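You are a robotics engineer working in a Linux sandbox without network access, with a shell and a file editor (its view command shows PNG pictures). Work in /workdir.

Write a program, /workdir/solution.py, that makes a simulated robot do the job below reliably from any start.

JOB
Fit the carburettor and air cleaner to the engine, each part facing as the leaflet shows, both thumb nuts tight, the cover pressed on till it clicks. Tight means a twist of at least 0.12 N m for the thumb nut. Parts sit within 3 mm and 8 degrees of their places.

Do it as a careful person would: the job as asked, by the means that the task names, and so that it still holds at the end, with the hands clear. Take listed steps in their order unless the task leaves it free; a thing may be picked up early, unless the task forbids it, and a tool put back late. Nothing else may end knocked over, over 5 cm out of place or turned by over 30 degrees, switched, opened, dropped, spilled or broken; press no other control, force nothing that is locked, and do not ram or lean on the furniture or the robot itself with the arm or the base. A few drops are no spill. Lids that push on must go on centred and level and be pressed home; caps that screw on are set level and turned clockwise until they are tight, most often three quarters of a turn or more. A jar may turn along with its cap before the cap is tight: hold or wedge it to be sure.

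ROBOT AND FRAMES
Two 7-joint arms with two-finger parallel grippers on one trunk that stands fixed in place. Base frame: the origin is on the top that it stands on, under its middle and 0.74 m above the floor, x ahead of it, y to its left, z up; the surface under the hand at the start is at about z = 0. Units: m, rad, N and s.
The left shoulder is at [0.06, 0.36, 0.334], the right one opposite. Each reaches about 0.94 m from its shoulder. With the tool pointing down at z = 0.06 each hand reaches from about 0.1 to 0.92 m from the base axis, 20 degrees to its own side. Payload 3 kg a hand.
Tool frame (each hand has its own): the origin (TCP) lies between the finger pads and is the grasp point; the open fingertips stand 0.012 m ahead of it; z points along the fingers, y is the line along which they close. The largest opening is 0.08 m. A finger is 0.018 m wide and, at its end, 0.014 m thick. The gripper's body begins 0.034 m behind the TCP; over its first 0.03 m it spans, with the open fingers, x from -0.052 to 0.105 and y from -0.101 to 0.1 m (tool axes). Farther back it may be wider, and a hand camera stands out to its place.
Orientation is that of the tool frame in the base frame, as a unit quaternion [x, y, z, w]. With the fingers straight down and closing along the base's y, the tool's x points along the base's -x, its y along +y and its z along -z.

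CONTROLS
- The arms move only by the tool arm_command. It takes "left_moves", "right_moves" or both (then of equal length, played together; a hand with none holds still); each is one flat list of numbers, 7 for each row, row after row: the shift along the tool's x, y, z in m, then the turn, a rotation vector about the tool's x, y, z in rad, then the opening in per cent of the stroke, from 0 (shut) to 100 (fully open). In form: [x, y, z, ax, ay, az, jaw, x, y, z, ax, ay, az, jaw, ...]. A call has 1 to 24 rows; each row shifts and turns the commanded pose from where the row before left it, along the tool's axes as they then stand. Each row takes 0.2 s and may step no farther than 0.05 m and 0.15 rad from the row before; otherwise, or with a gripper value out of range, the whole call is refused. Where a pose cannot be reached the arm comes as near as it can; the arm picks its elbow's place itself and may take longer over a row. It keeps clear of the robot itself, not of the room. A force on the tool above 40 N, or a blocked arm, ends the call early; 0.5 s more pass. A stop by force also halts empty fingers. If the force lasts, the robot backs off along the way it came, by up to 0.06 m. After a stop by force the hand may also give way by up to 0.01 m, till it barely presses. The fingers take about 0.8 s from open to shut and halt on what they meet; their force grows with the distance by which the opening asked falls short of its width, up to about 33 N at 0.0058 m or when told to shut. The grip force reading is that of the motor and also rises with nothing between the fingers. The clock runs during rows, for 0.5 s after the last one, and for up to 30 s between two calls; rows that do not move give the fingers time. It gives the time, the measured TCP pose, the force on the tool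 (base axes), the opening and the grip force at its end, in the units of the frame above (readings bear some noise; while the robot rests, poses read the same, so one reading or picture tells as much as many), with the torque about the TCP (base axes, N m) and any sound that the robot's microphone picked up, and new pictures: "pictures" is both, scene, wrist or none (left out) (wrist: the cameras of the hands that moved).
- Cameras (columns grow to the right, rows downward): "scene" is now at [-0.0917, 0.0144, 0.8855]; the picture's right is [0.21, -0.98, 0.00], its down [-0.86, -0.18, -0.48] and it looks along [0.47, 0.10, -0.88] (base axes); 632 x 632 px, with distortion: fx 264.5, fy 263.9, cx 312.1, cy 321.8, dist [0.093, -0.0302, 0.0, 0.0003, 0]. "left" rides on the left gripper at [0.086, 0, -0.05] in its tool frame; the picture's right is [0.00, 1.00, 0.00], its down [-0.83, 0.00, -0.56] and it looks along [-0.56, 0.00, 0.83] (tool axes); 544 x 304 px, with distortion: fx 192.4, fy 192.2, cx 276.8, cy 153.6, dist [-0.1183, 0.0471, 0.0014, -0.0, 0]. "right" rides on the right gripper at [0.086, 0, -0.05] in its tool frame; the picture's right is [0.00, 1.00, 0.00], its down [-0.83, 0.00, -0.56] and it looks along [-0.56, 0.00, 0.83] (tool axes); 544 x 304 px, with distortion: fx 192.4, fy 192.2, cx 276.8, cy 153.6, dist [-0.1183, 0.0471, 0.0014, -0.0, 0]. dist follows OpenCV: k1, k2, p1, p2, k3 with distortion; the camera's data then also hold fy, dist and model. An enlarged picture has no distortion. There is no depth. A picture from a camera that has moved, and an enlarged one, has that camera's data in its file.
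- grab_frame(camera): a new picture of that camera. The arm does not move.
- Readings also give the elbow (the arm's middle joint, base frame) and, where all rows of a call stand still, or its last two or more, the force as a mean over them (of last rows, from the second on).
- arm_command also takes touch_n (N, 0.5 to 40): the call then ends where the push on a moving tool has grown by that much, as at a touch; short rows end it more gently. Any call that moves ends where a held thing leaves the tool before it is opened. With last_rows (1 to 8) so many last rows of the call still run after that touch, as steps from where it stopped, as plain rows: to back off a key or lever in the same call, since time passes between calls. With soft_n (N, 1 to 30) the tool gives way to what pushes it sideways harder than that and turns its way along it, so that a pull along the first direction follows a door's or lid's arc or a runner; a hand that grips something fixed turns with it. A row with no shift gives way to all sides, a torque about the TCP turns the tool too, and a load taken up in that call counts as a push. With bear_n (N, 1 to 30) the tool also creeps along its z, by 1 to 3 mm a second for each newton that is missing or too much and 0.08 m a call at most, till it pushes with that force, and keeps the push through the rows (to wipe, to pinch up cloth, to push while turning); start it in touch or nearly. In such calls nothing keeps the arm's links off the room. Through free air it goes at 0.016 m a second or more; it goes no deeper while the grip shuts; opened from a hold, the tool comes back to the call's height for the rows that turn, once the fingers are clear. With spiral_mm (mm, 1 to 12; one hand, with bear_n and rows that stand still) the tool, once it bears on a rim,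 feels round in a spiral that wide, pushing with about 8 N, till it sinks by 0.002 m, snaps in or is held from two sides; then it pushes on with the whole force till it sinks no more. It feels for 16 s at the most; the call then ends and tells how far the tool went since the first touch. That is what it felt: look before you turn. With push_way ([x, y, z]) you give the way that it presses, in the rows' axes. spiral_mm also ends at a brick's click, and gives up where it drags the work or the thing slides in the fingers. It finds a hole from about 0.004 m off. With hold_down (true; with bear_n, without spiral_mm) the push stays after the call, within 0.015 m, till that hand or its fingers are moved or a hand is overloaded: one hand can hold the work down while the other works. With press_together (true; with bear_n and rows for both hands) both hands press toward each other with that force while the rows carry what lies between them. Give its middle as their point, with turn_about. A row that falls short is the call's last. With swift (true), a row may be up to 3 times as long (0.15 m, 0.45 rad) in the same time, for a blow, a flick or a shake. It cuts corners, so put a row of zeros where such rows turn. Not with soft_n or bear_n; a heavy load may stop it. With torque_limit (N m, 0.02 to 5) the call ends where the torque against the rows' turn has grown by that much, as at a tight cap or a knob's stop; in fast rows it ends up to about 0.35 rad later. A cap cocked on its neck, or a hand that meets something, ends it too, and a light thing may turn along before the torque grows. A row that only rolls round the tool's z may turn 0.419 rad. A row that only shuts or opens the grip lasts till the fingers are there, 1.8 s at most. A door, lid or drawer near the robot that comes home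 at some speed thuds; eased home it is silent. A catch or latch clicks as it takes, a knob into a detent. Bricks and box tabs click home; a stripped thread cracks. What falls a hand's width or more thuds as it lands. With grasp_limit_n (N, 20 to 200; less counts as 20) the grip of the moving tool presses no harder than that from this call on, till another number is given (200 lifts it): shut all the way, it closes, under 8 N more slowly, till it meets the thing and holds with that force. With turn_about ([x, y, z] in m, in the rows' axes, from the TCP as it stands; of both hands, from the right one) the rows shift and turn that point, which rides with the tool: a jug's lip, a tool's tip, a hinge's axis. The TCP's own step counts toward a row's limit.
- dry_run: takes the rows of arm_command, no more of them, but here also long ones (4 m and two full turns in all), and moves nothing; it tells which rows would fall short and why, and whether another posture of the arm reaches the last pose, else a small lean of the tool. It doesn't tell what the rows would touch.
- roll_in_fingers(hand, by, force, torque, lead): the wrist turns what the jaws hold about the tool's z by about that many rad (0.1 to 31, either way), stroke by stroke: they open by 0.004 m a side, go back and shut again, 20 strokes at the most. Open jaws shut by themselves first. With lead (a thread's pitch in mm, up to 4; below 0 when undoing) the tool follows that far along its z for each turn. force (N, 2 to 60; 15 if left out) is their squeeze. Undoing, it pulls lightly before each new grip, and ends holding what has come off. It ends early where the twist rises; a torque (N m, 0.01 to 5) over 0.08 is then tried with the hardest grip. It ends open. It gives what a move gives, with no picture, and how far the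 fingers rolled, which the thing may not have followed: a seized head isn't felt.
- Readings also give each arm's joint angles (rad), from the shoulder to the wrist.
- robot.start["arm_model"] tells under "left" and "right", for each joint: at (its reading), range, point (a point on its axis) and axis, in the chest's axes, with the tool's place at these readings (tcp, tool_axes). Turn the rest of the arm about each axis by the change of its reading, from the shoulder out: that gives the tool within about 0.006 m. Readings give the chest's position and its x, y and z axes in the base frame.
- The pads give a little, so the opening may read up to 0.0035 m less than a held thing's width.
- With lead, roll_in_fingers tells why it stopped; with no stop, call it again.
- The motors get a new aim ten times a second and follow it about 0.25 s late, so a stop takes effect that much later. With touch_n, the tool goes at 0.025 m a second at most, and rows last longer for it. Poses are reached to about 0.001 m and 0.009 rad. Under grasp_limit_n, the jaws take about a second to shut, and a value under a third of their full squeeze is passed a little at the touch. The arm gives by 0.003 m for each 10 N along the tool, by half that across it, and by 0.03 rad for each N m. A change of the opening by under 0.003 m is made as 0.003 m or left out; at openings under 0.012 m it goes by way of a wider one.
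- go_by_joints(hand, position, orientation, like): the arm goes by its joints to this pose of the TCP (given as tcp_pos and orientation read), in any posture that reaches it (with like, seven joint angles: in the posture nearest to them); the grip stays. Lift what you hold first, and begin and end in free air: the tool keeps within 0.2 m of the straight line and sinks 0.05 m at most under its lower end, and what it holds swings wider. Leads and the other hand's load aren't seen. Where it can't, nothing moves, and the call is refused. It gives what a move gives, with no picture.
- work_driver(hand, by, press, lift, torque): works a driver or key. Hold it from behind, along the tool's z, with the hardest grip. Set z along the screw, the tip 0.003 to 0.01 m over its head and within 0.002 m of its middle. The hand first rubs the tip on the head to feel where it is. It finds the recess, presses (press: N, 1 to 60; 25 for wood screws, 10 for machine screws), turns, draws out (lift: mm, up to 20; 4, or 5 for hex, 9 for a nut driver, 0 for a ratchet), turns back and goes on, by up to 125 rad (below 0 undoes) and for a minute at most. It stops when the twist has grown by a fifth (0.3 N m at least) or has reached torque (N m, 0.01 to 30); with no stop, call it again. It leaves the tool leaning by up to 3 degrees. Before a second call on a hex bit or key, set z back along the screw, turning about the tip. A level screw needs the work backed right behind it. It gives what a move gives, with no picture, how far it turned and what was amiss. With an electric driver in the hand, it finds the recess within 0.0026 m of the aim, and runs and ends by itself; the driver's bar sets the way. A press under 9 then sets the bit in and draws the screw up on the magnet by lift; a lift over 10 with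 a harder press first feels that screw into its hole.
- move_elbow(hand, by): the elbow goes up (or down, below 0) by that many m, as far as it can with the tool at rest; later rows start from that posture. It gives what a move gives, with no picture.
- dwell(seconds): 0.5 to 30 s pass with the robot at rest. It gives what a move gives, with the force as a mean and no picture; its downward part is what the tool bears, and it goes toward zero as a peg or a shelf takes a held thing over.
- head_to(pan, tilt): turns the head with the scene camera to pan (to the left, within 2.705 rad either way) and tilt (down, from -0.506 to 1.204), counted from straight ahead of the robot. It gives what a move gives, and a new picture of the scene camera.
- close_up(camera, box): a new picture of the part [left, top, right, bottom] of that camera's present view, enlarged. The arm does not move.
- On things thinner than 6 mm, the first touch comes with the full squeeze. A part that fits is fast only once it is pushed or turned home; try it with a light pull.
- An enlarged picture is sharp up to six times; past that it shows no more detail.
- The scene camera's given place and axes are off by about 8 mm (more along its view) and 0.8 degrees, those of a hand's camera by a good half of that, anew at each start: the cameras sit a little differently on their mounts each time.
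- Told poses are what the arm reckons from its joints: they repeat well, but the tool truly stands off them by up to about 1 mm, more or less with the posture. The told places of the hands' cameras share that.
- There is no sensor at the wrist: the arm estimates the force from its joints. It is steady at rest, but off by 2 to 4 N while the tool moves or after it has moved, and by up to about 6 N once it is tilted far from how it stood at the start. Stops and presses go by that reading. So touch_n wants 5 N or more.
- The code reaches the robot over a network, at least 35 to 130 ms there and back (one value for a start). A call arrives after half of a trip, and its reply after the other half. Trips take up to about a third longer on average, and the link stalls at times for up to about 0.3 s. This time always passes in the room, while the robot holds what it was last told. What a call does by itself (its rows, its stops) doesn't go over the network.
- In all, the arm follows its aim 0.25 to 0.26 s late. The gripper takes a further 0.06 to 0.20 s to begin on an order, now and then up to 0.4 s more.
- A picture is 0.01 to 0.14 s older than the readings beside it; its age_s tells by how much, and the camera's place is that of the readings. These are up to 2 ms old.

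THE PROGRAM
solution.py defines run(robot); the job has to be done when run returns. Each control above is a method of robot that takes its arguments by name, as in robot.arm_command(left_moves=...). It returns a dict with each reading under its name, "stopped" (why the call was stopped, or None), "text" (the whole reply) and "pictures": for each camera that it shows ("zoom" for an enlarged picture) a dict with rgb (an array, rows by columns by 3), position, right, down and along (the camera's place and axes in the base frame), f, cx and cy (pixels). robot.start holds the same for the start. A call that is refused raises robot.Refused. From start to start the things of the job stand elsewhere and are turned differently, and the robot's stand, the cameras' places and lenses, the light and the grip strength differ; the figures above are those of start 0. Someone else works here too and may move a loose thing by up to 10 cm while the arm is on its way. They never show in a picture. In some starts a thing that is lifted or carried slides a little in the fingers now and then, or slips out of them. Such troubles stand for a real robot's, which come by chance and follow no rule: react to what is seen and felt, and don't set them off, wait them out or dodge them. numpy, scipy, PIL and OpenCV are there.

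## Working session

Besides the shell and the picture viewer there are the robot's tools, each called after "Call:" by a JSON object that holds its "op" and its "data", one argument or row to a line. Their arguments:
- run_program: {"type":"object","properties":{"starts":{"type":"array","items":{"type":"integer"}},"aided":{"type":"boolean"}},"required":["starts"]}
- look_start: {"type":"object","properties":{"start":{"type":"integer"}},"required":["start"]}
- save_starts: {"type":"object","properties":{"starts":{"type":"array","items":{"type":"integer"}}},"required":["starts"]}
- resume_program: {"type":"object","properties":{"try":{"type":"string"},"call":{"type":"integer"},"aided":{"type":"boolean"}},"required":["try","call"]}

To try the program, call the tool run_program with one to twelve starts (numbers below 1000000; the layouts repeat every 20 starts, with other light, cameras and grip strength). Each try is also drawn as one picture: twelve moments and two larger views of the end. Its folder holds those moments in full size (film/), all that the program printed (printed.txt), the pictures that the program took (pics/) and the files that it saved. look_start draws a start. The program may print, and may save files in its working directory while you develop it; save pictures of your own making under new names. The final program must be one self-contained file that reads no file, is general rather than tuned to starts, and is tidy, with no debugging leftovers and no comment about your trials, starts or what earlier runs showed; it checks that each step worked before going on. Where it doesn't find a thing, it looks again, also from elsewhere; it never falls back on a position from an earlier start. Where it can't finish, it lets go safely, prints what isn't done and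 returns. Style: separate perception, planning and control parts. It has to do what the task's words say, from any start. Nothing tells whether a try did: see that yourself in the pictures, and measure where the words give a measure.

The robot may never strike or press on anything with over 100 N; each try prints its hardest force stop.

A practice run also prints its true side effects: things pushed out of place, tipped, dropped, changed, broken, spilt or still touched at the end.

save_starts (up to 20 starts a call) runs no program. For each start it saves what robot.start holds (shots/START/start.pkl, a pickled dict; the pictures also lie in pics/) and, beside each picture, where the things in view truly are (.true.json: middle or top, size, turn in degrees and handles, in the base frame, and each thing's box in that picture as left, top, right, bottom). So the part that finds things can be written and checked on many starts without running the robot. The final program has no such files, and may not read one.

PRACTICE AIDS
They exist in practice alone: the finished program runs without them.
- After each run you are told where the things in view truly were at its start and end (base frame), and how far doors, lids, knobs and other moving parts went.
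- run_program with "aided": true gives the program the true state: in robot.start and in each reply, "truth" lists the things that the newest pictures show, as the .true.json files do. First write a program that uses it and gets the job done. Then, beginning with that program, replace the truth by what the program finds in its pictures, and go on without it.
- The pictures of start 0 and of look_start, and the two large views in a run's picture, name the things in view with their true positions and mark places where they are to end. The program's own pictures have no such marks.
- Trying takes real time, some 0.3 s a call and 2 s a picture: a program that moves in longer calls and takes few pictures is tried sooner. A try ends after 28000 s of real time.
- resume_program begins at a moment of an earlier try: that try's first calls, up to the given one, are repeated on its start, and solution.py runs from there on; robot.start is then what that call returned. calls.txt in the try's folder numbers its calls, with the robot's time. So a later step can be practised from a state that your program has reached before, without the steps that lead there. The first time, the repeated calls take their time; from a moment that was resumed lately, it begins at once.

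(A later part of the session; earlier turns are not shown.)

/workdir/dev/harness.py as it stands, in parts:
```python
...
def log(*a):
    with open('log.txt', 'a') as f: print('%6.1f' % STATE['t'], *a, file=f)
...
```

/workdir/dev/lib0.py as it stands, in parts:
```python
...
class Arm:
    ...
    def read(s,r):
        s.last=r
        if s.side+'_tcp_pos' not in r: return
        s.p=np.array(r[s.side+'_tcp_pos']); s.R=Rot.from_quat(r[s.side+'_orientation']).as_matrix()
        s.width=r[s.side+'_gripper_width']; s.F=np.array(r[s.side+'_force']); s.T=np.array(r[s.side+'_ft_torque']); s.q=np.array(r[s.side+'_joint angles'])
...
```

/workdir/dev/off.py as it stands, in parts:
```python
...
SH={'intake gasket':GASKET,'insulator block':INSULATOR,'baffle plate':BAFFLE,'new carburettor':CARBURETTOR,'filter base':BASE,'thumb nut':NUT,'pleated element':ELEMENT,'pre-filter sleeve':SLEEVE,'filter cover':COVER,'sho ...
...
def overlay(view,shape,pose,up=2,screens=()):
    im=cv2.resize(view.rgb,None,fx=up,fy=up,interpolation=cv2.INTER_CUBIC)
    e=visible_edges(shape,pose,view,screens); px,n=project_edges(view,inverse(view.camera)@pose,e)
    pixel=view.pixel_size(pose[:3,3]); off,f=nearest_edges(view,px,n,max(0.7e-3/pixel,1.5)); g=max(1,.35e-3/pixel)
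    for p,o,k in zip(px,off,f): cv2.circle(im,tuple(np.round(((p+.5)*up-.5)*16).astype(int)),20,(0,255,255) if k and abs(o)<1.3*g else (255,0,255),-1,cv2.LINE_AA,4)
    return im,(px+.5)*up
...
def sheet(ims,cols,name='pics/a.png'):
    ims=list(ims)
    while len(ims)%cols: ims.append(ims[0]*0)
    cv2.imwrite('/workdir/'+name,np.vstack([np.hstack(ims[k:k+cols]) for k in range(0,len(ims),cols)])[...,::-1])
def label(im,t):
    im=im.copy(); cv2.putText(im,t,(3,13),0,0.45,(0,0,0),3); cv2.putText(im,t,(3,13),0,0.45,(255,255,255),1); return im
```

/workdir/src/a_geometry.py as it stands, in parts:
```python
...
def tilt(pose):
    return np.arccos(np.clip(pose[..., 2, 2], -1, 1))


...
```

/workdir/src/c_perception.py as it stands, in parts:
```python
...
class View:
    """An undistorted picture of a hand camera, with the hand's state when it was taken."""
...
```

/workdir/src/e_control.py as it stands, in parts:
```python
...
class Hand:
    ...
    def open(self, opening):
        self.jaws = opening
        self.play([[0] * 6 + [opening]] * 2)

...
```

```bash
cd /workdir && cut -c1-250 runs/016_start6/log.txt | sed 's/ q \[[^]]*\]//' | head -150
```

```text
   2.4 #1 l go_ 0  p [299.6 660.2 380. ] F [-0.2  0.4  0.5] w 80.0 g 0 
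   3.6 #2 r go_ 0  p [ 364.6 -100.8  419.5] F [ 1.4 -1.4  0.9] w 80.0 g 0 
   5.4 #4 r go_ 0  p [378.   66.5 359.4] F [ 1.5 -1.3  1.1] w 80.0 g 0 
   5.4    v1 find_engine identify engine sup 0.96 col 0.89 [373.2  50.2  93. ] tilt 0.0 yaw 90.1 ERR [-1.8  0.2 -5. ] true tilt 0 yaw -90.0
   7.7 #7 r go_ 0  p [440.6 138.3 392.9] F [1.9 0.4 1.6] w 80.0 g 0 
   7.7    v3 calibrate match engine sup 0.99 col 0.95 [373.   50.5  92.4] tilt 0.3 yaw -90.1 ERR [-2.   0.5 -5.6] true tilt 0 yaw -90.0
  10.6 #9 r go_ 0  p [333.1  66.4 249.4] F [-1.2  0.1  1.7] w 80.0 g 0 
  10.6    v4 calibrate match engine sup 0.98 col 0.82 [376.6  50.4  92.9] tilt 0.3 yaw -90.2 ERR [ 1.6  0.4 -5.1] true tilt 0 yaw -90.0
  13.4 #11 r go_ 0  p [346.6  15.5 265.8] F [-0.3  0.2  2.1] w 80.0 g 0 
  13.4    v5 calibrate match engine sup 0.94 col 0.74 [375.2  52.4  92.8] tilt 0.2 yaw -90.1 ERR [ 0.2  2.4 -5.2] true tilt 0 yaw -90.0
  17.0 #13 r go_ 0  p [413.2  33.4 249.2] F [-2.4 -0.9  0.2] w 80.0 g 0 
  17.0    v6 calibrate match engine sup 0.98 col 0.45 [373.3  49.4  93.1] tilt 0.4 yaw -90.0 ERR [-1.7 -0.6 -4.9] true tilt 0 yaw -90.0
  20.1 #15 r go_ 0  p [352.7 -16.  257.5] F [-0.1  1.9  3.1] w 80.0 g 0 
  20.1    v7 calibrate match engine sup 0.97 col 0.74 [374.   50.5  91.9] tilt 0.3 yaw -90.1 ERR [-1.   0.5 -6.1] true tilt 0 yaw -90.0
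  20.1 MOUNT [ 2.2 -0.5 -4.6  3.7 -2.9 -0.9] flange [374.9  49.9  97.8] yaw -90.01 misfit [0.1 0.1 0.1 0.1 0.1]
  22.1 #17 r go_ 0  p [ 365.  -189.9  420.3] F [-0.7 -0.6  3.1] w 80.0 g 0 
  22.1    v9 seek identify filter cover sup 0.85 col 0.99 [ 269.9 -320.4   34.8] tilt 0.0 yaw -13.2 ERR [-0.1 -1.4 -3.2] true tilt 0 yaw -19.0
  22.1    v10 seek identify filter base sup 0.99 col 0.97 [ 436.4 -144.7   14.3] tilt 3.3 yaw 90.4 ERR [-0.6  0.3 -2.7] true tilt 0 yaw -90.0
  22.1    v11 seek identify pre-filter sleeve sup 0.98 col 0.91 [ 287.3 -140.1   23.1] tilt 0.0 yaw -2.9 ERR [-0.7 -0.1 -1.9] true tilt 0 yaw -90.0
  22.1    v12 seek identify filter element sup 1.00 col 1.00 [ 503.5 -281.9   24.7] tilt 0.0 yaw 0.7 ERR [ 0.5  0.1 -1.3] true tilt 0 yaw 12.0
  22.1    v13 seek identify baffle plate sup 0.48 col 0.58 [ 578.7 -139.7   25.5] tilt 4.3 yaw -176.2 ERR [ 279.7 -554.7    5.7] true tilt 0 yaw -90.0
  22.1    v14 seek identify baffle plate sup 0.18 col 0.98 [  92.3 -381.4   12.8] tilt 9.4 yaw -40.2 ERR [-206.7 -796.4   -7. ] true tilt 0 yaw -90.0
  22.1    v15 seek identify carburettor sup 0.41 col 0.28 [ 566.6 -141.    20.4] tilt 6.5 yaw 88.8 ERR [ 113.  -535.2   -5.8] true tilt 0 yaw -107.0
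  22.1    v16 seek identify carburettor sup 0.16 col 0.49 [ 119.5 -377.1   24.4] tilt 2.7 yaw 59.4 ERR [-336.1 -774.7   -2.7] true tilt 0 yaw -107.0
  22.1    v17 seek identify carburettor sup 0.20 col 0.49 [ 100.8 -306.1   21.6] tilt 7.9 yaw -32.5 ERR [-365.9 -703.3   -4.9] true tilt 0 yaw -107.0
  27.0 #28 r go_ 0  p [ 299.3 -659.8  380. ] F [-1.4 -0.9  2.3] w 80.0 g 0 
  30.6 #29 l go_ 0  p [453.9 -28.1 393.2] F [-0.6 -0.7 -0.5] w 80.0 g 0 
  30.6    v18 calibrate match engine sup 1.00 col 0.89 [377.3  50.2  97.1] tilt 0.1 yaw -89.7 ERR [ 2.3  0.2 -0.9] true tilt 0 yaw -90.0
  33.5 #31 l go_ 0  p [396.2  87.1 248.7] F [-0.2  0.6  0.4] w 80.0 g 0 
  33.5    v19 calibrate match engine sup 0.93 col 0.72 [376.9  47.9  98.2] tilt 0.4 yaw -89.7 ERR [ 1.9 -2.1  0.2] true tilt 0 yaw -90.0
  36.4 #33 l go_ 0  p [343.6  80.8 266.2] F [ 0.4 -0.2  0.5] w 80.0 g 0 
  36.4    v20 calibrate match engine sup 0.96 col 0.91 [377.7  50.9  98.5] tilt 0.3 yaw -89.6 ERR [2.7 0.9 0.5] true tilt 0 yaw -90.0
  40.0 #35 l go_ 0  p [353.5  13.1 248.4] F [-1.  -0.2  0.7] w 80.0 g 0 
  40.0    v21 calibrate match engine sup 0.93 col 0.70 [373.7  52.4  98.3] tilt 0.5 yaw -89.7 ERR [-1.3  2.4  0.3] true tilt 0 yaw -90.0
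  43.1 #37 l go_ 0  p [311.9  79.3 256.8] F [-1.9 -0.5 -0.4] w 80.0 g 0 
  43.1    v22 calibrate match engine sup 0.95 col 0.90 [377.4  51.9  97.8] tilt 0.3 yaw -89.7 ERR [ 2.4  1.9 -0.2] true tilt 0 yaw -90.0
  43.1 MOUNT [ 0.7 -2.7 -0.7 -3.8  2.8  3.4] flange [375.2  50.1  98.3] yaw -89.91 misfit [0.1 0.2 0.2 0.2 0.1]
  45.1 #39 l go_ 0  p [365.3 290.4 420. ] F [-1.  -0.7  0.9] w 80.0 g 0 
  45.1    v24 seek identify baffle plate sup 0.59 col 0.40 [587.  210.6  19.9] tilt 8.4 yaw 175.4 ERR [ 288.  -204.4    0.1] true tilt 0 yaw -90.0
  45.1    v25 seek identify baffle plate sup 0.17 col 0.98 [101.1 361.9  12.5] tilt 17.6 yaw 9.5 ERR [-197.9  -53.1   -7.3] true tilt 0 yaw -90.0
  45.1    v26 seek identify baffle plate sup 0.47 col 0.23 [530.1  85.6  21.5] tilt 5.5 yaw -89.3 ERR [ 231.1 -329.4    1.7] true tilt 0 yaw -90.0
  45.1    v27 seek identify baffle plate sup 0.50 col 0.97 [478.3 393.4   8.9] tilt 3.4 yaw 73.3 ERR [179.3 -21.6 -10.9] true tilt 0 yaw -90.0
  45.1    v28 seek identify carburettor sup 0.57 col 0.23 [566.8 216.6  31.2] tilt 9.1 yaw 85.5 ERR [ 113.1 -178.1    4.7] true tilt 0 yaw -107.0
  45.1    v29 seek identify carburettor sup 0.15 col 0.49 [102.2 308.6  20. ] tilt 0.0 yaw 37.0 ERR [-355.8  -90.5   -7. ] true tilt 0 yaw -107.0
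  45.1    v30 seek identify carburettor sup 0.16 col 0.49 [106.2 395.   20.9] tilt 7.1 yaw -36.8 ERR [-360.9   -1.8   -6.2] true tilt 0 yaw -107.0
  45.1    v31 seek identify carburettor sup 0.78 col 0.86 [467.1 387.9  26.6] tilt 0.0 yaw -106.8 ERR [-0.5 -0.  -0.4] true tilt 0 yaw -107.0
  45.1    v32 seek identify gasket sup 1.00 col 0.94 [291.2 223.6  17.6] tilt 0.0 yaw 90.1 ERR [ 1.2 -1.4 -2.4] true tilt 0 yaw -90.0
  45.1    v33 seek identify insulator block sup 0.91 col 1.00 [168.7 201.3   6.3] tilt 0.0 yaw -3.7 ERR [ 0.7 -1.7 -1.7] true tilt 0 yaw 176.0
  45.1    v34 seek identify gasket sup 1.00 col 0.93 [291.2 223.6  17.5] tilt 0.0 yaw 90.1 ERR [ 1.2 -1.4 -2.5] true tilt 0 yaw -90.0
  45.1    v35 seek identify gasket sup 1.00 col 0.94 [371.9 223.7  16.6] tilt 0.0 yaw 90.3 ERR [ 1.9 -1.3 -3.4] true tilt 0 yaw -90.0
  49.2 #53 l go_ 0  p [330.2 100.  420. ] F [-0.6  0.3  1.8] w 80.0 g 0 
  49.2    v37 seek identify baffle plate sup 0.57 col 0.45 [592.6 224.5  11. ] tilt 7.6 yaw 13.2 ERR [ 293.6 -190.5   -8.8] true tilt 0 yaw -90.0
  49.2    v38 seek identify baffle plate sup 0.21 col 0.98 [ 94.4 376.6   9.2] tilt 22.4 yaw -49.9 ERR [-204.6  -38.4  -10.6] true tilt 0 yaw -90.0
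  49.2    v39 seek identify baffle plate sup 0.53 col 0.51 [514.9  24.   25.4] tilt 0.0 yaw 90.3 ERR [ 215.9 -391.     5.6] true tilt 0 yaw -90.0
  53.4 #58 l go_ 0  p [300.  659.7 379.9] F [-0.4  0.8  0.1] w 80.0 g 0 
  57.1 #59 r go_ 0  p [329.6   0.3 419.7] F [-1.3 -1.5  1.4] w 80.0 g 0 
  57.1    v41 seek identify baffle plate sup 0.34 col 0.58 [ 607.8 -150.9   26.5] tilt 2.5 yaw -83.3 ERR [ 308.8 -565.9    6.7] true tilt 0 yaw -90.0
  57.1    v42 seek identify baffle plate sup 0.23 col 0.45 [ 583.4 -316.1   19.9] tilt 0.0 yaw -29.2 ERR [ 284.4 -731.1    0.1] true tilt 0 yaw -90.0
  61.3 #63 r go_ 0  p [ 299.8 -660.6  379.7] F [ 0.3 -1.5  1.6] w 80.0 g 0 
  63.2 #64 l go_ 0  p [329.6 470.3 420.1] F [-0.5 -1.2 -0.2] w 80.0 g 0 
  63.2    v44 seek identify baffle plate sup 0.15 col 0.96 [ 96.6 346.9   9.9] tilt 0.0 yaw 154.1 ERR [-202.4  -68.1   -9.9] true tilt 0 yaw -90.0
  63.2    v45 seek identify baffle plate sup 1.00 col 0.98 [300.4 415.8  17.9] tilt 0.0 yaw -90.0 ERR [ 1.4  0.8 -1.9] true tilt 0 yaw -90.0
  66.1 #68 l go_ 0  p [480.1  49.4 330.1] F [-0.3 -0.3  0.4] w 80.0 g 0 
  69.5 #70 l go_ 0  p [299.1 660.1 380. ] F [-0.4  0.2  1.3] w 80.0 g 0 
  72.8 #71 r go_ 0  p [ 336.4 -126.9  147.6] F [-2.8 -0.9  1.7] w 80.0 g 0 
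  72.8    v47 search track filter base sup 0.91 col 0.97 [ 437.6 -145.3   15.2] tilt 0.0 yaw 90.2 ERR [ 0.6 -0.3 -1.8] true tilt 0 yaw -90.0
  76.7 #73 r go_ 0  p [ 400.7 -239.9  147.7] F [-0.9 -1.5  2.4] w 80.0 g 0 
  76.7    v48 search track filter base sup 0.87 col 0.91 [ 436.6 -144.2   15. ] tilt 0.0 yaw 88.7 ERR [-0.4  0.8 -2. ] true tilt 0 yaw -90.0
  79.1 #75 r go_ 0  p [ 501.9 -222.8  147.1] F [-0.4 -2.4  1.1] w 80.0 g 0 
  79.1    v49 search track filter base sup 0.86 col 0.97 [ 436.5 -144.4   15.6] tilt 0.0 yaw 89.8 ERR [-0.5  0.6 -1.4] true tilt 0 yaw -90.0
  79.1 ===== gasket cpu 4.9 real 119
  79.1 PLAN gasket right angle 0 relpitch 0 tilt 0 cost 1.50 [ 1.2  0.3 -0.1  1.8  0.   1.1 -0.4]
  82.5 #77 r go_ 0  p [291.  223.5 300.1] F [ 0.6 -0.6  2.3] w 80.0 g 0 
  84.2 #79 r arm 5  p [291.8 224.  103.9] F [-2.5 -2.2  0.8] w 54.0 g 0 
  84.2    v50 pick track gasket sup 1.00 col 0.96 [290.  225.6  19.3] tilt 0.0 yaw 90.3 ERR [ 0.   0.6 -0.7] true tilt 0 yaw -90.0
  85.5 #81 r arm 3  p [289.7 226.4  51.3] F [-0.9 -0.2  0.3] w 54.0 g 0 
  85.5    v51 pick track gasket sup 0.98 col 0.96 [290.1 225.8  19.4] tilt 0.0 yaw 90.3 ERR [ 0.1  0.8 -0.6] true tilt 0 yaw -90.0
  85.5    v51 pick refine gasket sup 0.97 col 0.96 [290.  225.2  20. ] tilt 0.6 yaw 90.3 ERR [ 0.   0.2 -0. ] true tilt 0 yaw -90.0
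  85.5    v51 pick settle gasket sup 0.97 col 0.96 [290.  225.4  19.7] tilt 0.0 yaw 90.2 ERR [ 0.   0.4 -0.3] true tilt 0 yaw -90.0
  86.5 #83 r arm 1  p [290.2 225.6  46.8] F [-1.   0.   1.5] w 54.0 g 0 
  88.1 #84 r arm 5 {'touch_n': 7.0} p [290.3 225.1  26.4] F [ 0.4 -1.8  1.4] w 54.0 g 0 
  90.0 #85 r arm 2 {'grasp_limit_n': 20.0} p [290.5 224.9  26.9] F [ 0.4 -2.5  1.5] w 36.8 g 19 
  91.3 #86 r arm 4  p [291.6 223.1 105.1] F [ 2.1 -1.5 -0.6] w 36.8 g 19 
  93.0 #87 r arm 5  p [290.4 223.4 299.9] F [-0.3 -1.5  0.7] w 36.8 g 18 
  94.7 #88 r go_ 0  p [375.2  51.5 237.7] F [-0.7 -1.3  0.9] w 36.8 g 18 
  94.7    v52 sight_held match gasket sup 0.97 col 0.80 [375.2  51.2 231.6] tilt 0.2 yaw 89.8 ERR [-0.8 -0.8  0.6] true tilt 0 yaw -90.0
  94.7    v53 sight_guide match engine sup 0.97 col 0.74 [374.8  49.8  97.9] tilt 0.0 yaw -89.9 ERR [-0.2 -0.2 -0.1] true tilt 0 yaw -90.0
  96.5 #91 r arm 4  p [374.7  50.3 186.1] F [-0.4 -2.9  3.2] w 36.8 g 19 
  96.5    v54 sight_held match gasket sup 0.98 col 0.75 [374.7  50.1 180. ] tilt 0.1 yaw 90.3 ERR [-0.3  0.1 -0. ] true tilt 0 yaw -90.0
  97.4 #93 r arm 1  p [374.9  50.2 181.7] F [-0.2 -1.8  2. ] w 36.8 g 18 
 101.0 #94 r arm 15 {'touch_n': 7.0} p [374.9  50.  110.4] F [-1.3  0.5  4.6] w 36.8 g 19 
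 102.2 #95 r arm 2  p [373.8  50.1 108.1] F [-0.1  0.7  0.9] w 46.0 g 0 
 104.0 #96 r arm 6  p [374.   50.3 212.5] F [-1. -1.  1.] w 46.0 g 0 
 104.8 #97 r arm 1  p [374.4  52.  237.5] F [-3.5 -2.4 -0.5] w 46.0 g 0 
 104.8    v55 check_seated match gasket sup 1.00 col 0.72 [375.   50.1  98.7] tilt 0.7 yaw -89.7 ERR [ 0.   0.1 -0.3] true tilt 0 yaw -90.0
 104.8 ===== insulator block cpu 5.4 real 163
 104.8 PLAN insulator block right angle 0 relpitch 0 tilt 0 cost 1.43 [ 1.2  0.1  0.1  2.  -0.   1.  -1.7]
 104.8 #99 go_by_joints REFUSED it found no way there; nothing moved
 104.8 PLAN insulator block right angle -27 relpitch 0 tilt 0 cost 1.51 [ 1.3  0.1  0.   2.  -0.   1.  -1.2]
 104.8 #100 go_by_joints REFUSED it found no way there; nothing moved
 104.8 PLAN insulator block right angle 0 relpitch 12 tilt 12 cost 1.77 [ 1.1  0.1  0.2  2.   0.2  1.1 -1.9]
 104.8 #101 go_by_joints REFUSED it found no way there; nothing moved
 104.8 PLAN insulator block right angle 0 relpitch 12 tilt 12 cost 1.86 [ 1.3  0.1 -0.   2.   0.2  1.1  1.2]
 104.8 #102 go_by_joints REFUSED it found no way there; nothing moved
 104.8 PLAN insulator block right angle -27 relpitch 12 tilt 12 cost 1.86 [ 1.1  0.1  0.2  2.1  0.2  0.9 -1.4]
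 107.9 #103 r go_ 0  p [183.4 192.2 299.7] F [ 1.1 -1.7  1.9] w 46.0 g 0 
 109.8 #105 r arm 6  p [184.4 191.9  92.7] F [-1.  -0.7  1.7] w 54.0 g 0 
 109.8    v56 pick track insulator block sup 0.92 col 0.84 [167.4 203.6   7.5] tilt 0.0 yaw -3.9 ERR [-0.6  0.6 -0.5] true tilt 0 yaw 176.0
 111.2 #107 r arm 3  p [173.4 200.2  41. ] F [-0.2 -0.8  2.8] w 54.0 g 0 
 111.2    v57 pick track insulator block sup 0.95 col 0.36 [167.7 203.6   8.5] tilt 0.0 yaw -4.1 ERR [-0.3  0.6  0.5] true tilt 0 yaw 176.0
 111.2    v57 pick refine insulator block sup 0.89 col 0.34 [168.3 203.1   8.9] tilt 0.7 yaw -4.3 ERR [0.3 0.1 0.9] true tilt 0 yaw 176.0
 111.2    v57 pick settle insulator block sup 0.89 col 0.34 [168.3 203.1   8.9] tilt 0.7 yaw -4.3 ERR [0.3 0.1 0.9] true tilt 0 yaw 176.0
 112.2 #109 r arm 1  p [173.1 199.9  37.1] F [-0.4  0.   3.6] w 54.0 g 0 
 113.6 #110 r arm 4 {'touch_n': 7.0} p [169.2 202.5  17.4] F [-0.9 -0.2  0.9] w 54.0 g 0 
 115.5 #111 r arm 2 {'grasp_limit_n': 200} p [169.4 202.3  17.3] F [-0.9 -1.   1.2] w 37.6 g 32 
 117.0 #112 r arm 4  p [184.2 192.1  92.8] F [-0.9 -0.5  1.2] w 37.6 g 32 
 118.8 #113 r arm 6  p [184.3 191.6 299.9] F [0.4 0.6 2.2] w 37.6 g 32 
 121.2 #114 r go_ 0  p [374.3  48.4 246.1] F [-1.  -1.   1.7] w 37.6 g 32 
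 121.2    v58 sight_held match insulator block sup 0.97 col 0.55 [375.3  50.1 237.1] tilt 0.1 yaw -89.7 ERR [0.3 0.1 0.1] true tilt 1 yaw 91.0
 121.2    v59 sight_guide match engine sup 0.90 col 0.01 [375.3  50.8  97. ] tilt 0.0 yaw -89.7 ERR [ 0.3  0.8 -1. ] true tilt 0 yaw -90.0
 123.0 #117 r arm 4  p [374.3  48.8 196. ] F [-0.2  0.1  1.2] w 37.6 g 32 
 123.0    v60 sight_held match insulator block sup 0.96 col 0.47 [375.4  50.6 187. ] tilt 0.1 yaw -89.6 ERR [0.4 0.6 1. ] true tilt 1 yaw 91.0
 123.9 #119 r arm 1  p [374.3  48.7 190.7] F [-0.6  0.9  3.5] w 37.6 g 32 
 126.8 #120 r arm 11 {'touch_n': 7.0} p [374.4  49.2 138.2] F [-1.3 -0.9  1.4] w 37.6 g 32 
 128.0 #121 r arm 2  p [374.4  49.1 138.1] F [-1.3 -0.9  1.8] w 45.6 g 0 
 129.6 #122 r arm 5  p [374.1  49.4 222. ] F [-0.8 -1.   2.2] w 45.6 g 0 
 130.4 #123 r arm 1  p [373.8  48.1 246.3] F [ 0.2 -1.5  1.2] w 45.6 g 0 
 130.4    v61 check_seated match insulator block sup 0.89 col 0.74 [375.1  50.1 106.7] tilt 1.7 yaw -91.5 ERR [ 0.1  0.1 -1.3] true tilt 0 yaw 89.0
 130.4 ===== baffle plate cpu 6.2 real 219
 130.4 PLAN baffle plate left angle 90 relpitch 22 tilt 22 cost 1.62 [-0.2 -0.4  0.1  2.5 -0.   1.4 -0.2]
 134.6 #125 r go_ 0  p [ 299.9 -660.3  380. ] F [0.3 0.2 1.3] w 45.6 g 0 
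 136.5 #126 l go_ 0  p [383.7 425.9 300. ] F [-1.7 -0.3 -0.6] w 80.0 g 0 
 138.4 #128 l arm 6  p [332.5 415.3 100.1] F [-1.   0.2 -0.4] w 80.0 g 0 
 138.4    v62 pick track baffle plate sup 0.92 col 0.93 [299.9 414.7  19.3] tilt 0.0 yaw -89.9 ERR [ 0.9 -0.3 -0.5] true tilt 0 yaw -90.0
 139.8 #130 l arm 3  p [311.6 415.1  50.7] F [-1.1  0.8  1.1] w 80.0 g 0 
 139.8    v63 pick track baffle plate sup 0.88 col 0.56 [299.9 414.8  19.8] tilt 0.0 yaw -89.9 ERR [ 0.9 -0.2 -0. ] true tilt 0 yaw -90.0
 139.8    v63 pick refine baffle plate sup 0.90 col 0.56 [299.9 414.7  19.6] tilt 0.7 yaw -89.9 ERR [ 0.9 -0.3 -0.2] true tilt 0 yaw -90.0
 139.8    v63 pick settle baffle plate sup 0.89 col 0.56 [299.8 414.8  19.7] tilt 0.0 yaw -89.9 ERR [ 0.8 -0.2 -0.1] true tilt 0 yaw -90.0
 140.8 #132 l arm 1  p [310.8 414.9  46.9] F [-1.5  0.7  1.1] w 80.0 g 0 
 142.4 #133 l arm 5 {'touch_n': 7.0} p [303.1 414.6  28.6] F [-0.9  0.3  0.6] w 80.0 g 0 
 144.0 #134 l arm 2 {'grasp_limit_n': 20.0} p [302.9 414.5  28.4] F [-1.   0.3  0.7] w 67.6 g 18 
 145.4 #135 l arm 4  p [332.4 414.9 100.4] F [-0.3 -0.5 -0.8] w 67.6 g 18 
 147.4 #136 l arm 6  p [383.3 426.2 300. ] F [-1.5  1.5  0.1] w 67.6 g 17 
 149.6 #137 l go_ 0  p [417.4  50.6 237.2] F [-1.9 -0.5 -0.1] w 67.6 g 18 
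 149.6    v64 sight_held match baffle plate sup 0.91 col 0.39 [415.   50.3 228.6] tilt 0.5 yaw -90.2 ERR [ 1.   0.3 -0.2] true tilt 0 yaw -90.0
 149.6    v65 sight_guide match engine sup 0.94 col 0.00 [375.3  49.9  98.5] tilt 0.0 yaw -90.0 ERR [ 0.3 -0.1  0.5] true tilt 0 yaw -90.0
 151.5 #140 l arm 5  p [377.6  50.6 189.3] F [-0.6  0.3 -0.4] w 67.6 g 18 
 151.5    v66 sight_held match baffle plate sup 0.91 col 0.42 [374.9  50.3 180.9] tilt 0.4 yaw -89.9 ERR [0.9 0.3 0.1] true tilt 0 yaw -90.0
 152.5 #142 l arm 1  p [377.9  50.4 185.6] F [-0.5  0.4 -0.3] w 67.6 g 18 
 155.3 #143 l arm 11 {'touch_n': 7.0} p [378.1  50.3 133. ] F [-1.9  0.4  0. ] w 67.6 g 18 
```

```bash
cd /workdir && cat > dev/lg.sh <<'E'
#!/bin/bash
# lg.sh RUN_START [from] [to]  compact log between sim times
sed 's/ q \[[^]]*\]//; s/  */ /g; s/stopped in row/STOP row/; s/the force on the tool changed by as much as was asked.*/touch/; s/true tilt.*//' /workdir/runs/$1/log.txt | awk -v a=${2:-0} -v b=${3:-9999} '($1+0>=a && $1+0<=b) || $1+0==0' | cut -c1-${W:-200}
E
chmod +x dev/lg.sh; dev/lg.sh 016_start6 156 200; dev/lg.sh 016_start19 62 100 | grep -v seek | head -20
cat > dev/vw.py <<'E'
# vw.py RUN cols idx... : views with their fitted models
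exec(open('/workdir/dev/off.py').read())
BY={s.name:s for s in SH.values()}
def load(run):
    V=pickle.load(open(f'/workdir/runs/{run}/views.pkl','rb'))
    for d in V: d['rgb']=cv2.imdecode(d['jpg'],1)
    return V
def view(d): return View(d,d['tool'],d['width'],d['mount'])
def panel(d,t,size=400,plain=False):
    v=view(d)
    if d['fits'] and not plain:
        name,pose,sup,col,scr=d['fits'][-1]; im,_=overlay(v,BY[name],pose,2,scr); t+=' %s %.2f %.2f'%(name,sup,col)
    else: im=cv2.resize(v.rgb,None,fx=2,fy=2,interpolation=cv2.INTER_CUBIC)
    s=size/max(im.shape[:2]); im=cv2.resize(im,None,fx=s,fy=s,interpolation=cv2.INTER_AREA)
    out=np.zeros((size,size,3),np.uint8); out[:im.shape[0],:im.shape[1]]=im[:size,:size]
    return label(out,t+' '+d['tag'])
if __name__=='__main__':
    cols=int(sys.argv[1]); ims=[]
    for a in sys.argv[2:]:
        if '_' in a: V=load(a); run=a.split('start')[1]
        else: ims.append(panel(V[int(a.rstrip('p'))],f'{run}/{a}',min(1600//cols,800),a.endswith('p')))
    sheet(ims,cols)
E
python3 dev/vw.py 4 016_start6 23 46 52 53 54 58 59 64 65 68 69 70
```

```text
 156.5 #144 l arm 2 p [378.1 50.4 133.1] F [-2. 0.3 0. ] w 75.6 g 0 
 158.2 #145 l arm 5 p [377.8 49.7 216.2] F [-0.6 -0.7 -0.2] w 75.6 g 0 
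 159.2 #146 l arm 2 p [418.6 51.3 238.2] F [-2.4 -0.5 -0.1] w 75.6 g 0 
 159.2 v67 check_seated match baffle plate sup 0.97 col 0.98 [375.6 50.3 116.6] tilt 0.5 yaw -90.0 ERR [ 1.6 0.3 -0.2] 
 159.2 ===== gasket cpu 6.8 real 276
 159.2 PLAN gasket left angle 0 relpitch 0 tilt 0 cost 1.10 [ 0.4 -0.6 0. 2.7 0. 1. -1.2]
 162.6 #148 l go_ 0 p [371.7 223.7 299.7] F [-0.4 0.6 -0.7] w 75.6 g 0 
 164.3 #150 l arm 5 p [371.8 223.7 103.6] F [-0.2 0.5 -1. ] w 53.6 g 0 
 164.3 v68 pick track gasket sup 1.00 col 0.95 [369.8 225.3 19.9] tilt 0.0 yaw 90.1 ERR [-0.2 0.3 -0.1] 
 165.7 #152 l arm 3 p [369.7 225.2 51.5] F [-0.5 -0.1 0.7] w 53.6 g 0 
 165.7 v69 pick track gasket sup 0.99 col 0.97 [370.1 225.2 20. ] tilt 0.0 yaw 90.2 ERR [0.1 0.2 0. ] 
 165.7 v69 pick refine gasket sup 0.99 col 0.97 [370. 225.4 20.1] tilt 0.2 yaw 90.1 ERR [-0. 0.4 0.1] 
 165.7 v69 pick settle gasket sup 0.99 col 0.97 [370. 225.3 20.1] tilt 0.0 yaw 90.2 ERR [-0. 0.3 0.1] 
 166.6 #154 l arm 1 p [369.5 225.4 47.4] F [0.2 0.5 1.7] w 53.6 g 0 
 168.2 #155 l arm 5 {'touch_n': 7.0} p [370.1 225.3 27.3] F [ 0.6 -1. 0.5] w 53.6 g 0 
 170.1 #156 l arm 2 {'grasp_limit_n': 20.0} p [370.3 225.5 27.3] F [ 1.2 -1.5 0.3] w 36.8 g 19 
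 171.6 #157 l arm 4 p [371.7 223.9 103.8] F [-0.5 -0.2 0.4] w 36.8 g 19 
 173.2 #158 l arm 5 p [371.9 224.1 300.5] F [-0.6 -0.4 0.7] w 36.8 g 19 
 175.5 #159 l go_ 0 p [375.1 48.7 237.9] F [ 0.2 -0.6 0. ] w 36.8 g 19 
 175.5 v70 sight_held match gasket sup 0.97 col 0.82 [374.8 49.1 230.9] tilt 0.7 yaw 89.6 ERR [-0.2 0.1 0.9] 
 175.5 v71 sight_guide match engine sup 0.94 col 0.63 [374.9 48.9 97.1] tilt 0.0 yaw -89.8 ERR [-0.1 -1.1 -0.9] 
 178.0 #162 l arm 4 p [375.7 48.1 186.5] F [-0.4 0.7 1.1] w 36.8 g 19 
 178.0 v72 sight_held match gasket sup 0.96 col 0.80 [375.3 48.7 179.7] tilt 0.5 yaw 90.5 ERR [0.3 0.7 0.7] 
 178.9 #164 l arm 1 p [375.7 48.2 181.8] F [-0.8 0.9 0.8] w 36.8 g 19 
 180.1 #165 l arm 7 {'touch_n': 7.0} p [375.6 48.4 176.6] F [-0.1 1.1 1. ] w 36.8 g 19 STOP row 3 (left hand): touch
 181.2 #166 l arm 2 p [375.4 48.4 212.4] F [-0.6 0.9 -0.1] w 36.8 g 19 
 182.0 #167 l arm 1 p [374.6 47.9 237.9] F [ 0.2 -0.4 -0.5] w 36.8 g 18 
 182.0 v73 sight_held match gasket sup 0.97 col 0.84 [374.3 48.3 231.1] tilt 0.7 yaw 89.7 ERR [-0.7 0.3 0.1] 
 182.0 v74 sight_guide match engine sup 0.96 col 0.62 [374.7 49.4 97.2] tilt 0.0 yaw -89.8 ERR [-0.3 -0.6 -0.8] 
 183.7 #170 l arm 4 p [374.9 49.1 186.1] F [-0.3 0.5 0.7] w 36.8 g 19 
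 183.7 v75 sight_held match gasket sup 0.95 col 0.81 [374.5 49.7 179.5] tilt 0.3 yaw 89.8 ERR [-0.5 0.7 0.5] 
 184.6 #172 l arm 1 p [375.2 49.1 181.8] F [-0.8 0. -0.1] w 36.8 g 18 
 185.9 #173 l arm 7 {'touch_n': 7.0} p [375.4 48.8 175.7] F [-0.4 0. 1. ] w 36.4 g 18 STOP row 4 (left hand): touch
 186.9 #174 l arm 2 p [374.8 49.1 211.9] F [ 0.1 0.5 -0.7] w 36.4 g 18 
 187.8 #175 l arm 1 p [374.4 48.2 238.3] F [-0.5 0.3 -1.1] w 36.4 g 18 
 187.8 v76 sight_held match gasket sup 0.96 col 0.82 [373.9 48.9 231.8] tilt 0.4 yaw 90.1 ERR [-0.1 0.9 0.8] 
 187.8 v77 sight_guide match engine sup 0.98 col 0.63 [375. 49.1 97.7] tilt 0.0 yaw -89.8 ERR [ 0. -0.9 -0.3] 
 189.6 #178 l arm 4 p [375.5 48.4 185.9] F [0.4 0.3 0.4] w 36.4 g 17 
 189.6 v78 sight_held match gasket sup 0.98 col 0.82 [374.9 49.1 179.3] tilt 0.4 yaw 90.3 ERR [-0.1 1.1 0.3] 
 190.5 #180 l arm 1 p [375.8 48.1 182.4] F [0.6 0.4 0.7] w 36.4 g 18 
 191.8 #181 l arm 7 {'touch_n': 7.0} p [376. 48.6 176.1] F [ 0. -0.4 0.9] w 36.4 g 17 STOP row 4 (left hand): touch
 192.9 #182 l arm 2 p [375.2 48.5 213. ] F [-0.4 0.2 0.1] w 36.4 g 17 
 193.8 #183 l arm 1 p [375. 48.2 238.2] F [ 0.5 0.7 -1.2] w 36.4 g 18 
 193.8 PRINT gasket: it does not find its place
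 193.8 PRINT Not finished: held.
 193.8 END cpu 7.5 real 372
 63.6 #75 l go_ 0 p [300. 660. 379.6] F [-1.2 0.4 -0.4] w 80.0 g 0 
 65.1 #76 r go_ 0 p [ 329.9 -571.3 420. ] F [0.1 2. 0.8] w 80.0 g 0 
 67.5 #81 r go_ 0 p [ 450.4 -301.5 419.6] F [-0.2 0.7 1.6] w 80.0 g 0 
 70.2 #85 r go_ 0 p [ 299.8 -660.6 379.7] F [0.5 1.2 1.5] w 80.0 g 0 
 73.6 #86 l go_ 0 p [450.1 -1.9 419.9] F [ 0.1 0.6 -0.1] w 80.0 g 0 
 76.2 #91 l go_ 0 p [ 480.1 -150.5 330.8] F [-0.3 1.4 -0.5] w 80.0 g 0 
 76.2 ===== gasket cpu 6.1 real 128
 76.2 PRINT Not finished: the gasket is out of reach.
 76.2 END cpu 6.1 real 128
```

View /workdir/pics/a.png

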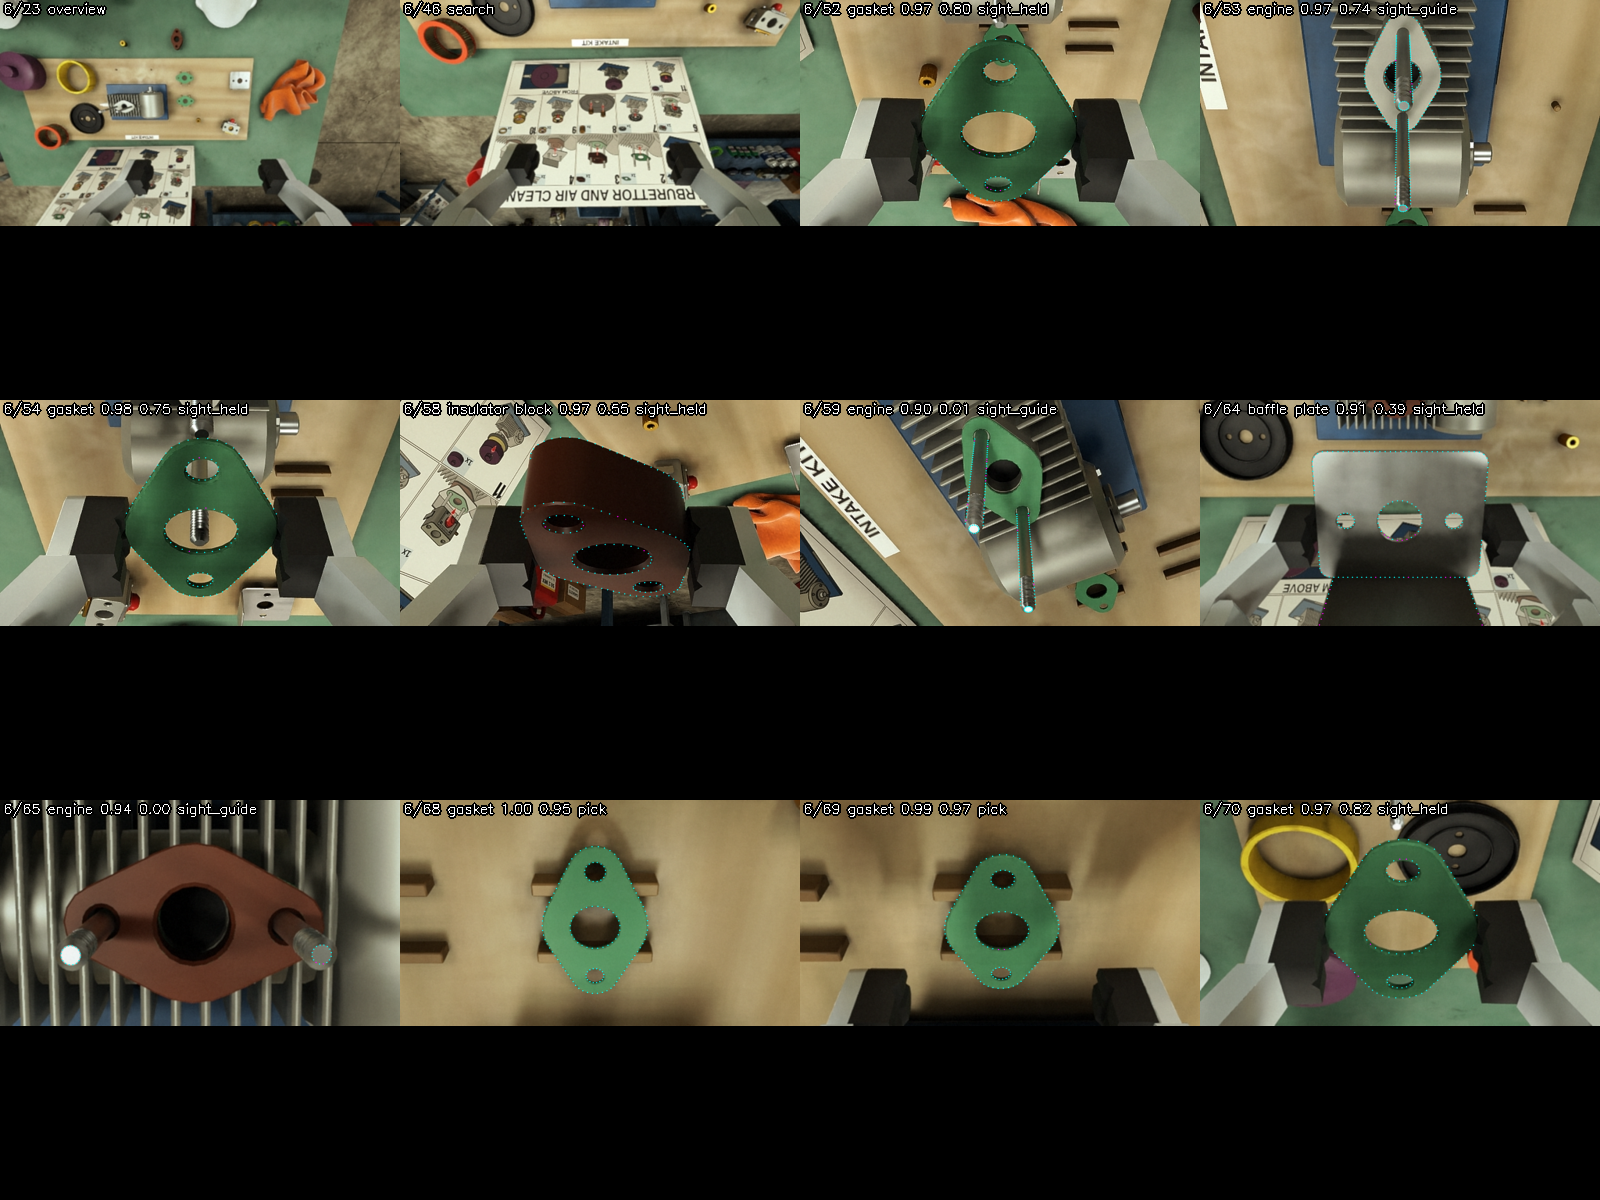

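```bash
cd /workdir && W=150 dev/lg.sh 016_start19 0 62 | grep -v "sup 0\.[0-4]" | grep -v go_ | head -50
```

```text
 7.0 v1 find_engine identify engine sup 0.95 col 0.92 [ 375.6 -151.7 96.3] tilt 0.0 yaw 90.6 ERR [ 0.6 -1.7 -1.7] 
 8.6 v3 calibrate match engine sup 0.98 col 0.93 [ 376.3 -152.4 94.8] tilt 0.6 yaw -89.5 ERR [ 1.3 -2.4 -3.2] 
 11.3 v4 calibrate match engine sup 0.92 col 0.87 [ 375.4 -151.3 94.3] tilt 0.8 yaw -89.7 ERR [ 0.4 -1.3 -3.7] 
 14.3 v5 calibrate match engine sup 0.96 col 0.83 [ 377. -149.6 94.3] tilt 0.9 yaw -89.5 ERR [ 2. 0.4 -3.7] 
 17.5 v6 calibrate match engine sup 0.92 col 0.86 [ 374.7 -149. 94.6] tilt 0.8 yaw -89.4 ERR [-0.3 1. -3.4] 
 20.5 v7 calibrate match engine sup 0.90 col 0.76 [ 374.9 -149.8 94.5] tilt 0.8 yaw -89.7 ERR [-0.1 0.2 -3.5] 
 20.5 MOUNT [ 1.4 -1.1 -3.5 -12.2 -1.1 6.6] flange [ 375. -150. 98.1] yaw -89.99 misfit [0.1 0.3 0.3 0.3 0.2]
 22.5 v9 seek identify filter cover sup 0.87 col 0.87 [ 278. -556.5 34.2] tilt 8.6 yaw 7.3 ERR [-1. -1.5 -2.8] 
 22.5 v10 seek identify filter base sup 0.92 col 0.98 [ 436.6 -345.6 12.8] tilt 3.7 yaw 90.2 ERR [-0.4 -0.6 -4.2] 
 22.5 v11 seek identify pre-filter sleeve sup 0.97 col 0.91 [ 287.3 -339.8 22.6] tilt 0.0 yaw -3.2 ERR [-0.7 0.2 -2.4] 
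 22.5 v12 seek identify filter element sup 0.96 col 1.00 [ 504.3 -549.9 21.2] tilt 10.0 yaw -0.6 ERR [-0.7 -1.9 -2.8] 
 30.5 v21 calibrate match engine sup 0.92 col 0.70 [ 375.3 -151.9 94.5] tilt 0.3 yaw -90.3 ERR [ 0.3 -1.9 -3.5] 
 33.2 v22 calibrate match engine sup 0.95 col 0.65 [ 377.5 -150.3 94.7] tilt 0.4 yaw -90.3 ERR [ 2.5 -0.3 -3.3] 
 36.6 v23 calibrate match engine sup 0.93 col 0.68 [ 375.4 -147.6 94.4] tilt 0.3 yaw -90.3 ERR [ 0.4 2.4 -3.6] 
 39.6 v24 calibrate match engine sup 0.96 col 0.69 [ 376.4 -149. 93.8] tilt 0.4 yaw -90.4 ERR [ 1.4 1. -4.2] 
 41.8 v25 calibrate match engine sup 0.94 col 0.89 [ 376.8 -150.9 94.1] tilt 0.3 yaw -90.4 ERR [ 1.8 -0.9 -3.9] 
 41.8 MOUNT [ 1.9 -0.6 -3. 4.6 -2.9 -0.9] flange [ 375.3 -149.7 98. ] yaw -90.27 misfit [0.2 0.1 0.1 0.1 0.2]
 44.4 v28 seek identify baffle plate sup 0.66 col 0.49 [581.2 44.1 16.9] tilt 5.4 yaw -2.1 ERR [ 282.2 -170.9 -2.9] 
 44.4 v29 seek identify carburettor sup 0.60 col 0.15 [567.1 46.4 27.8] tilt 10.1 yaw -96.4 ERR [ 118.9 -108.7 -0. ] 
 44.4 v33 seek identify gasket sup 1.00 col 0.90 [290.6 24.6 16. ] tilt 7.6 yaw 90.1 ERR [ 0.6 -0.4 -4. ] 
 44.4 v34 seek identify insulator block sup 0.95 col 1.00 [263. 129.1 21.8] tilt 0.0 yaw 147.2 ERR [1. 0.1 3.8] 
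 44.4 v35 seek identify gasket sup 1.00 col 0.91 [290.5 24.8 17.2] tilt 0.0 yaw 89.9 ERR [ 0.5 -0.2 -2.8] 
 44.4 v36 seek identify gasket sup 1.00 col 0.85 [371.2 24.6 16. ] tilt 0.0 yaw 90.1 ERR [ 1.2 -0.4 -4. ] 
 47.5 v38 seek identify carburettor sup 0.57 col 0.23 [566.6 43.8 27.2] tilt 6.8 yaw -106.5 ERR [ 119. -110.2 -0.7] 
 54.6 v47 seek identify carburettor sup 0.56 col 0.03 [559. -97.8 21.5] tilt 2.2 yaw 75.5 ERR [ 124.8 -259.6 -5.3] 
```

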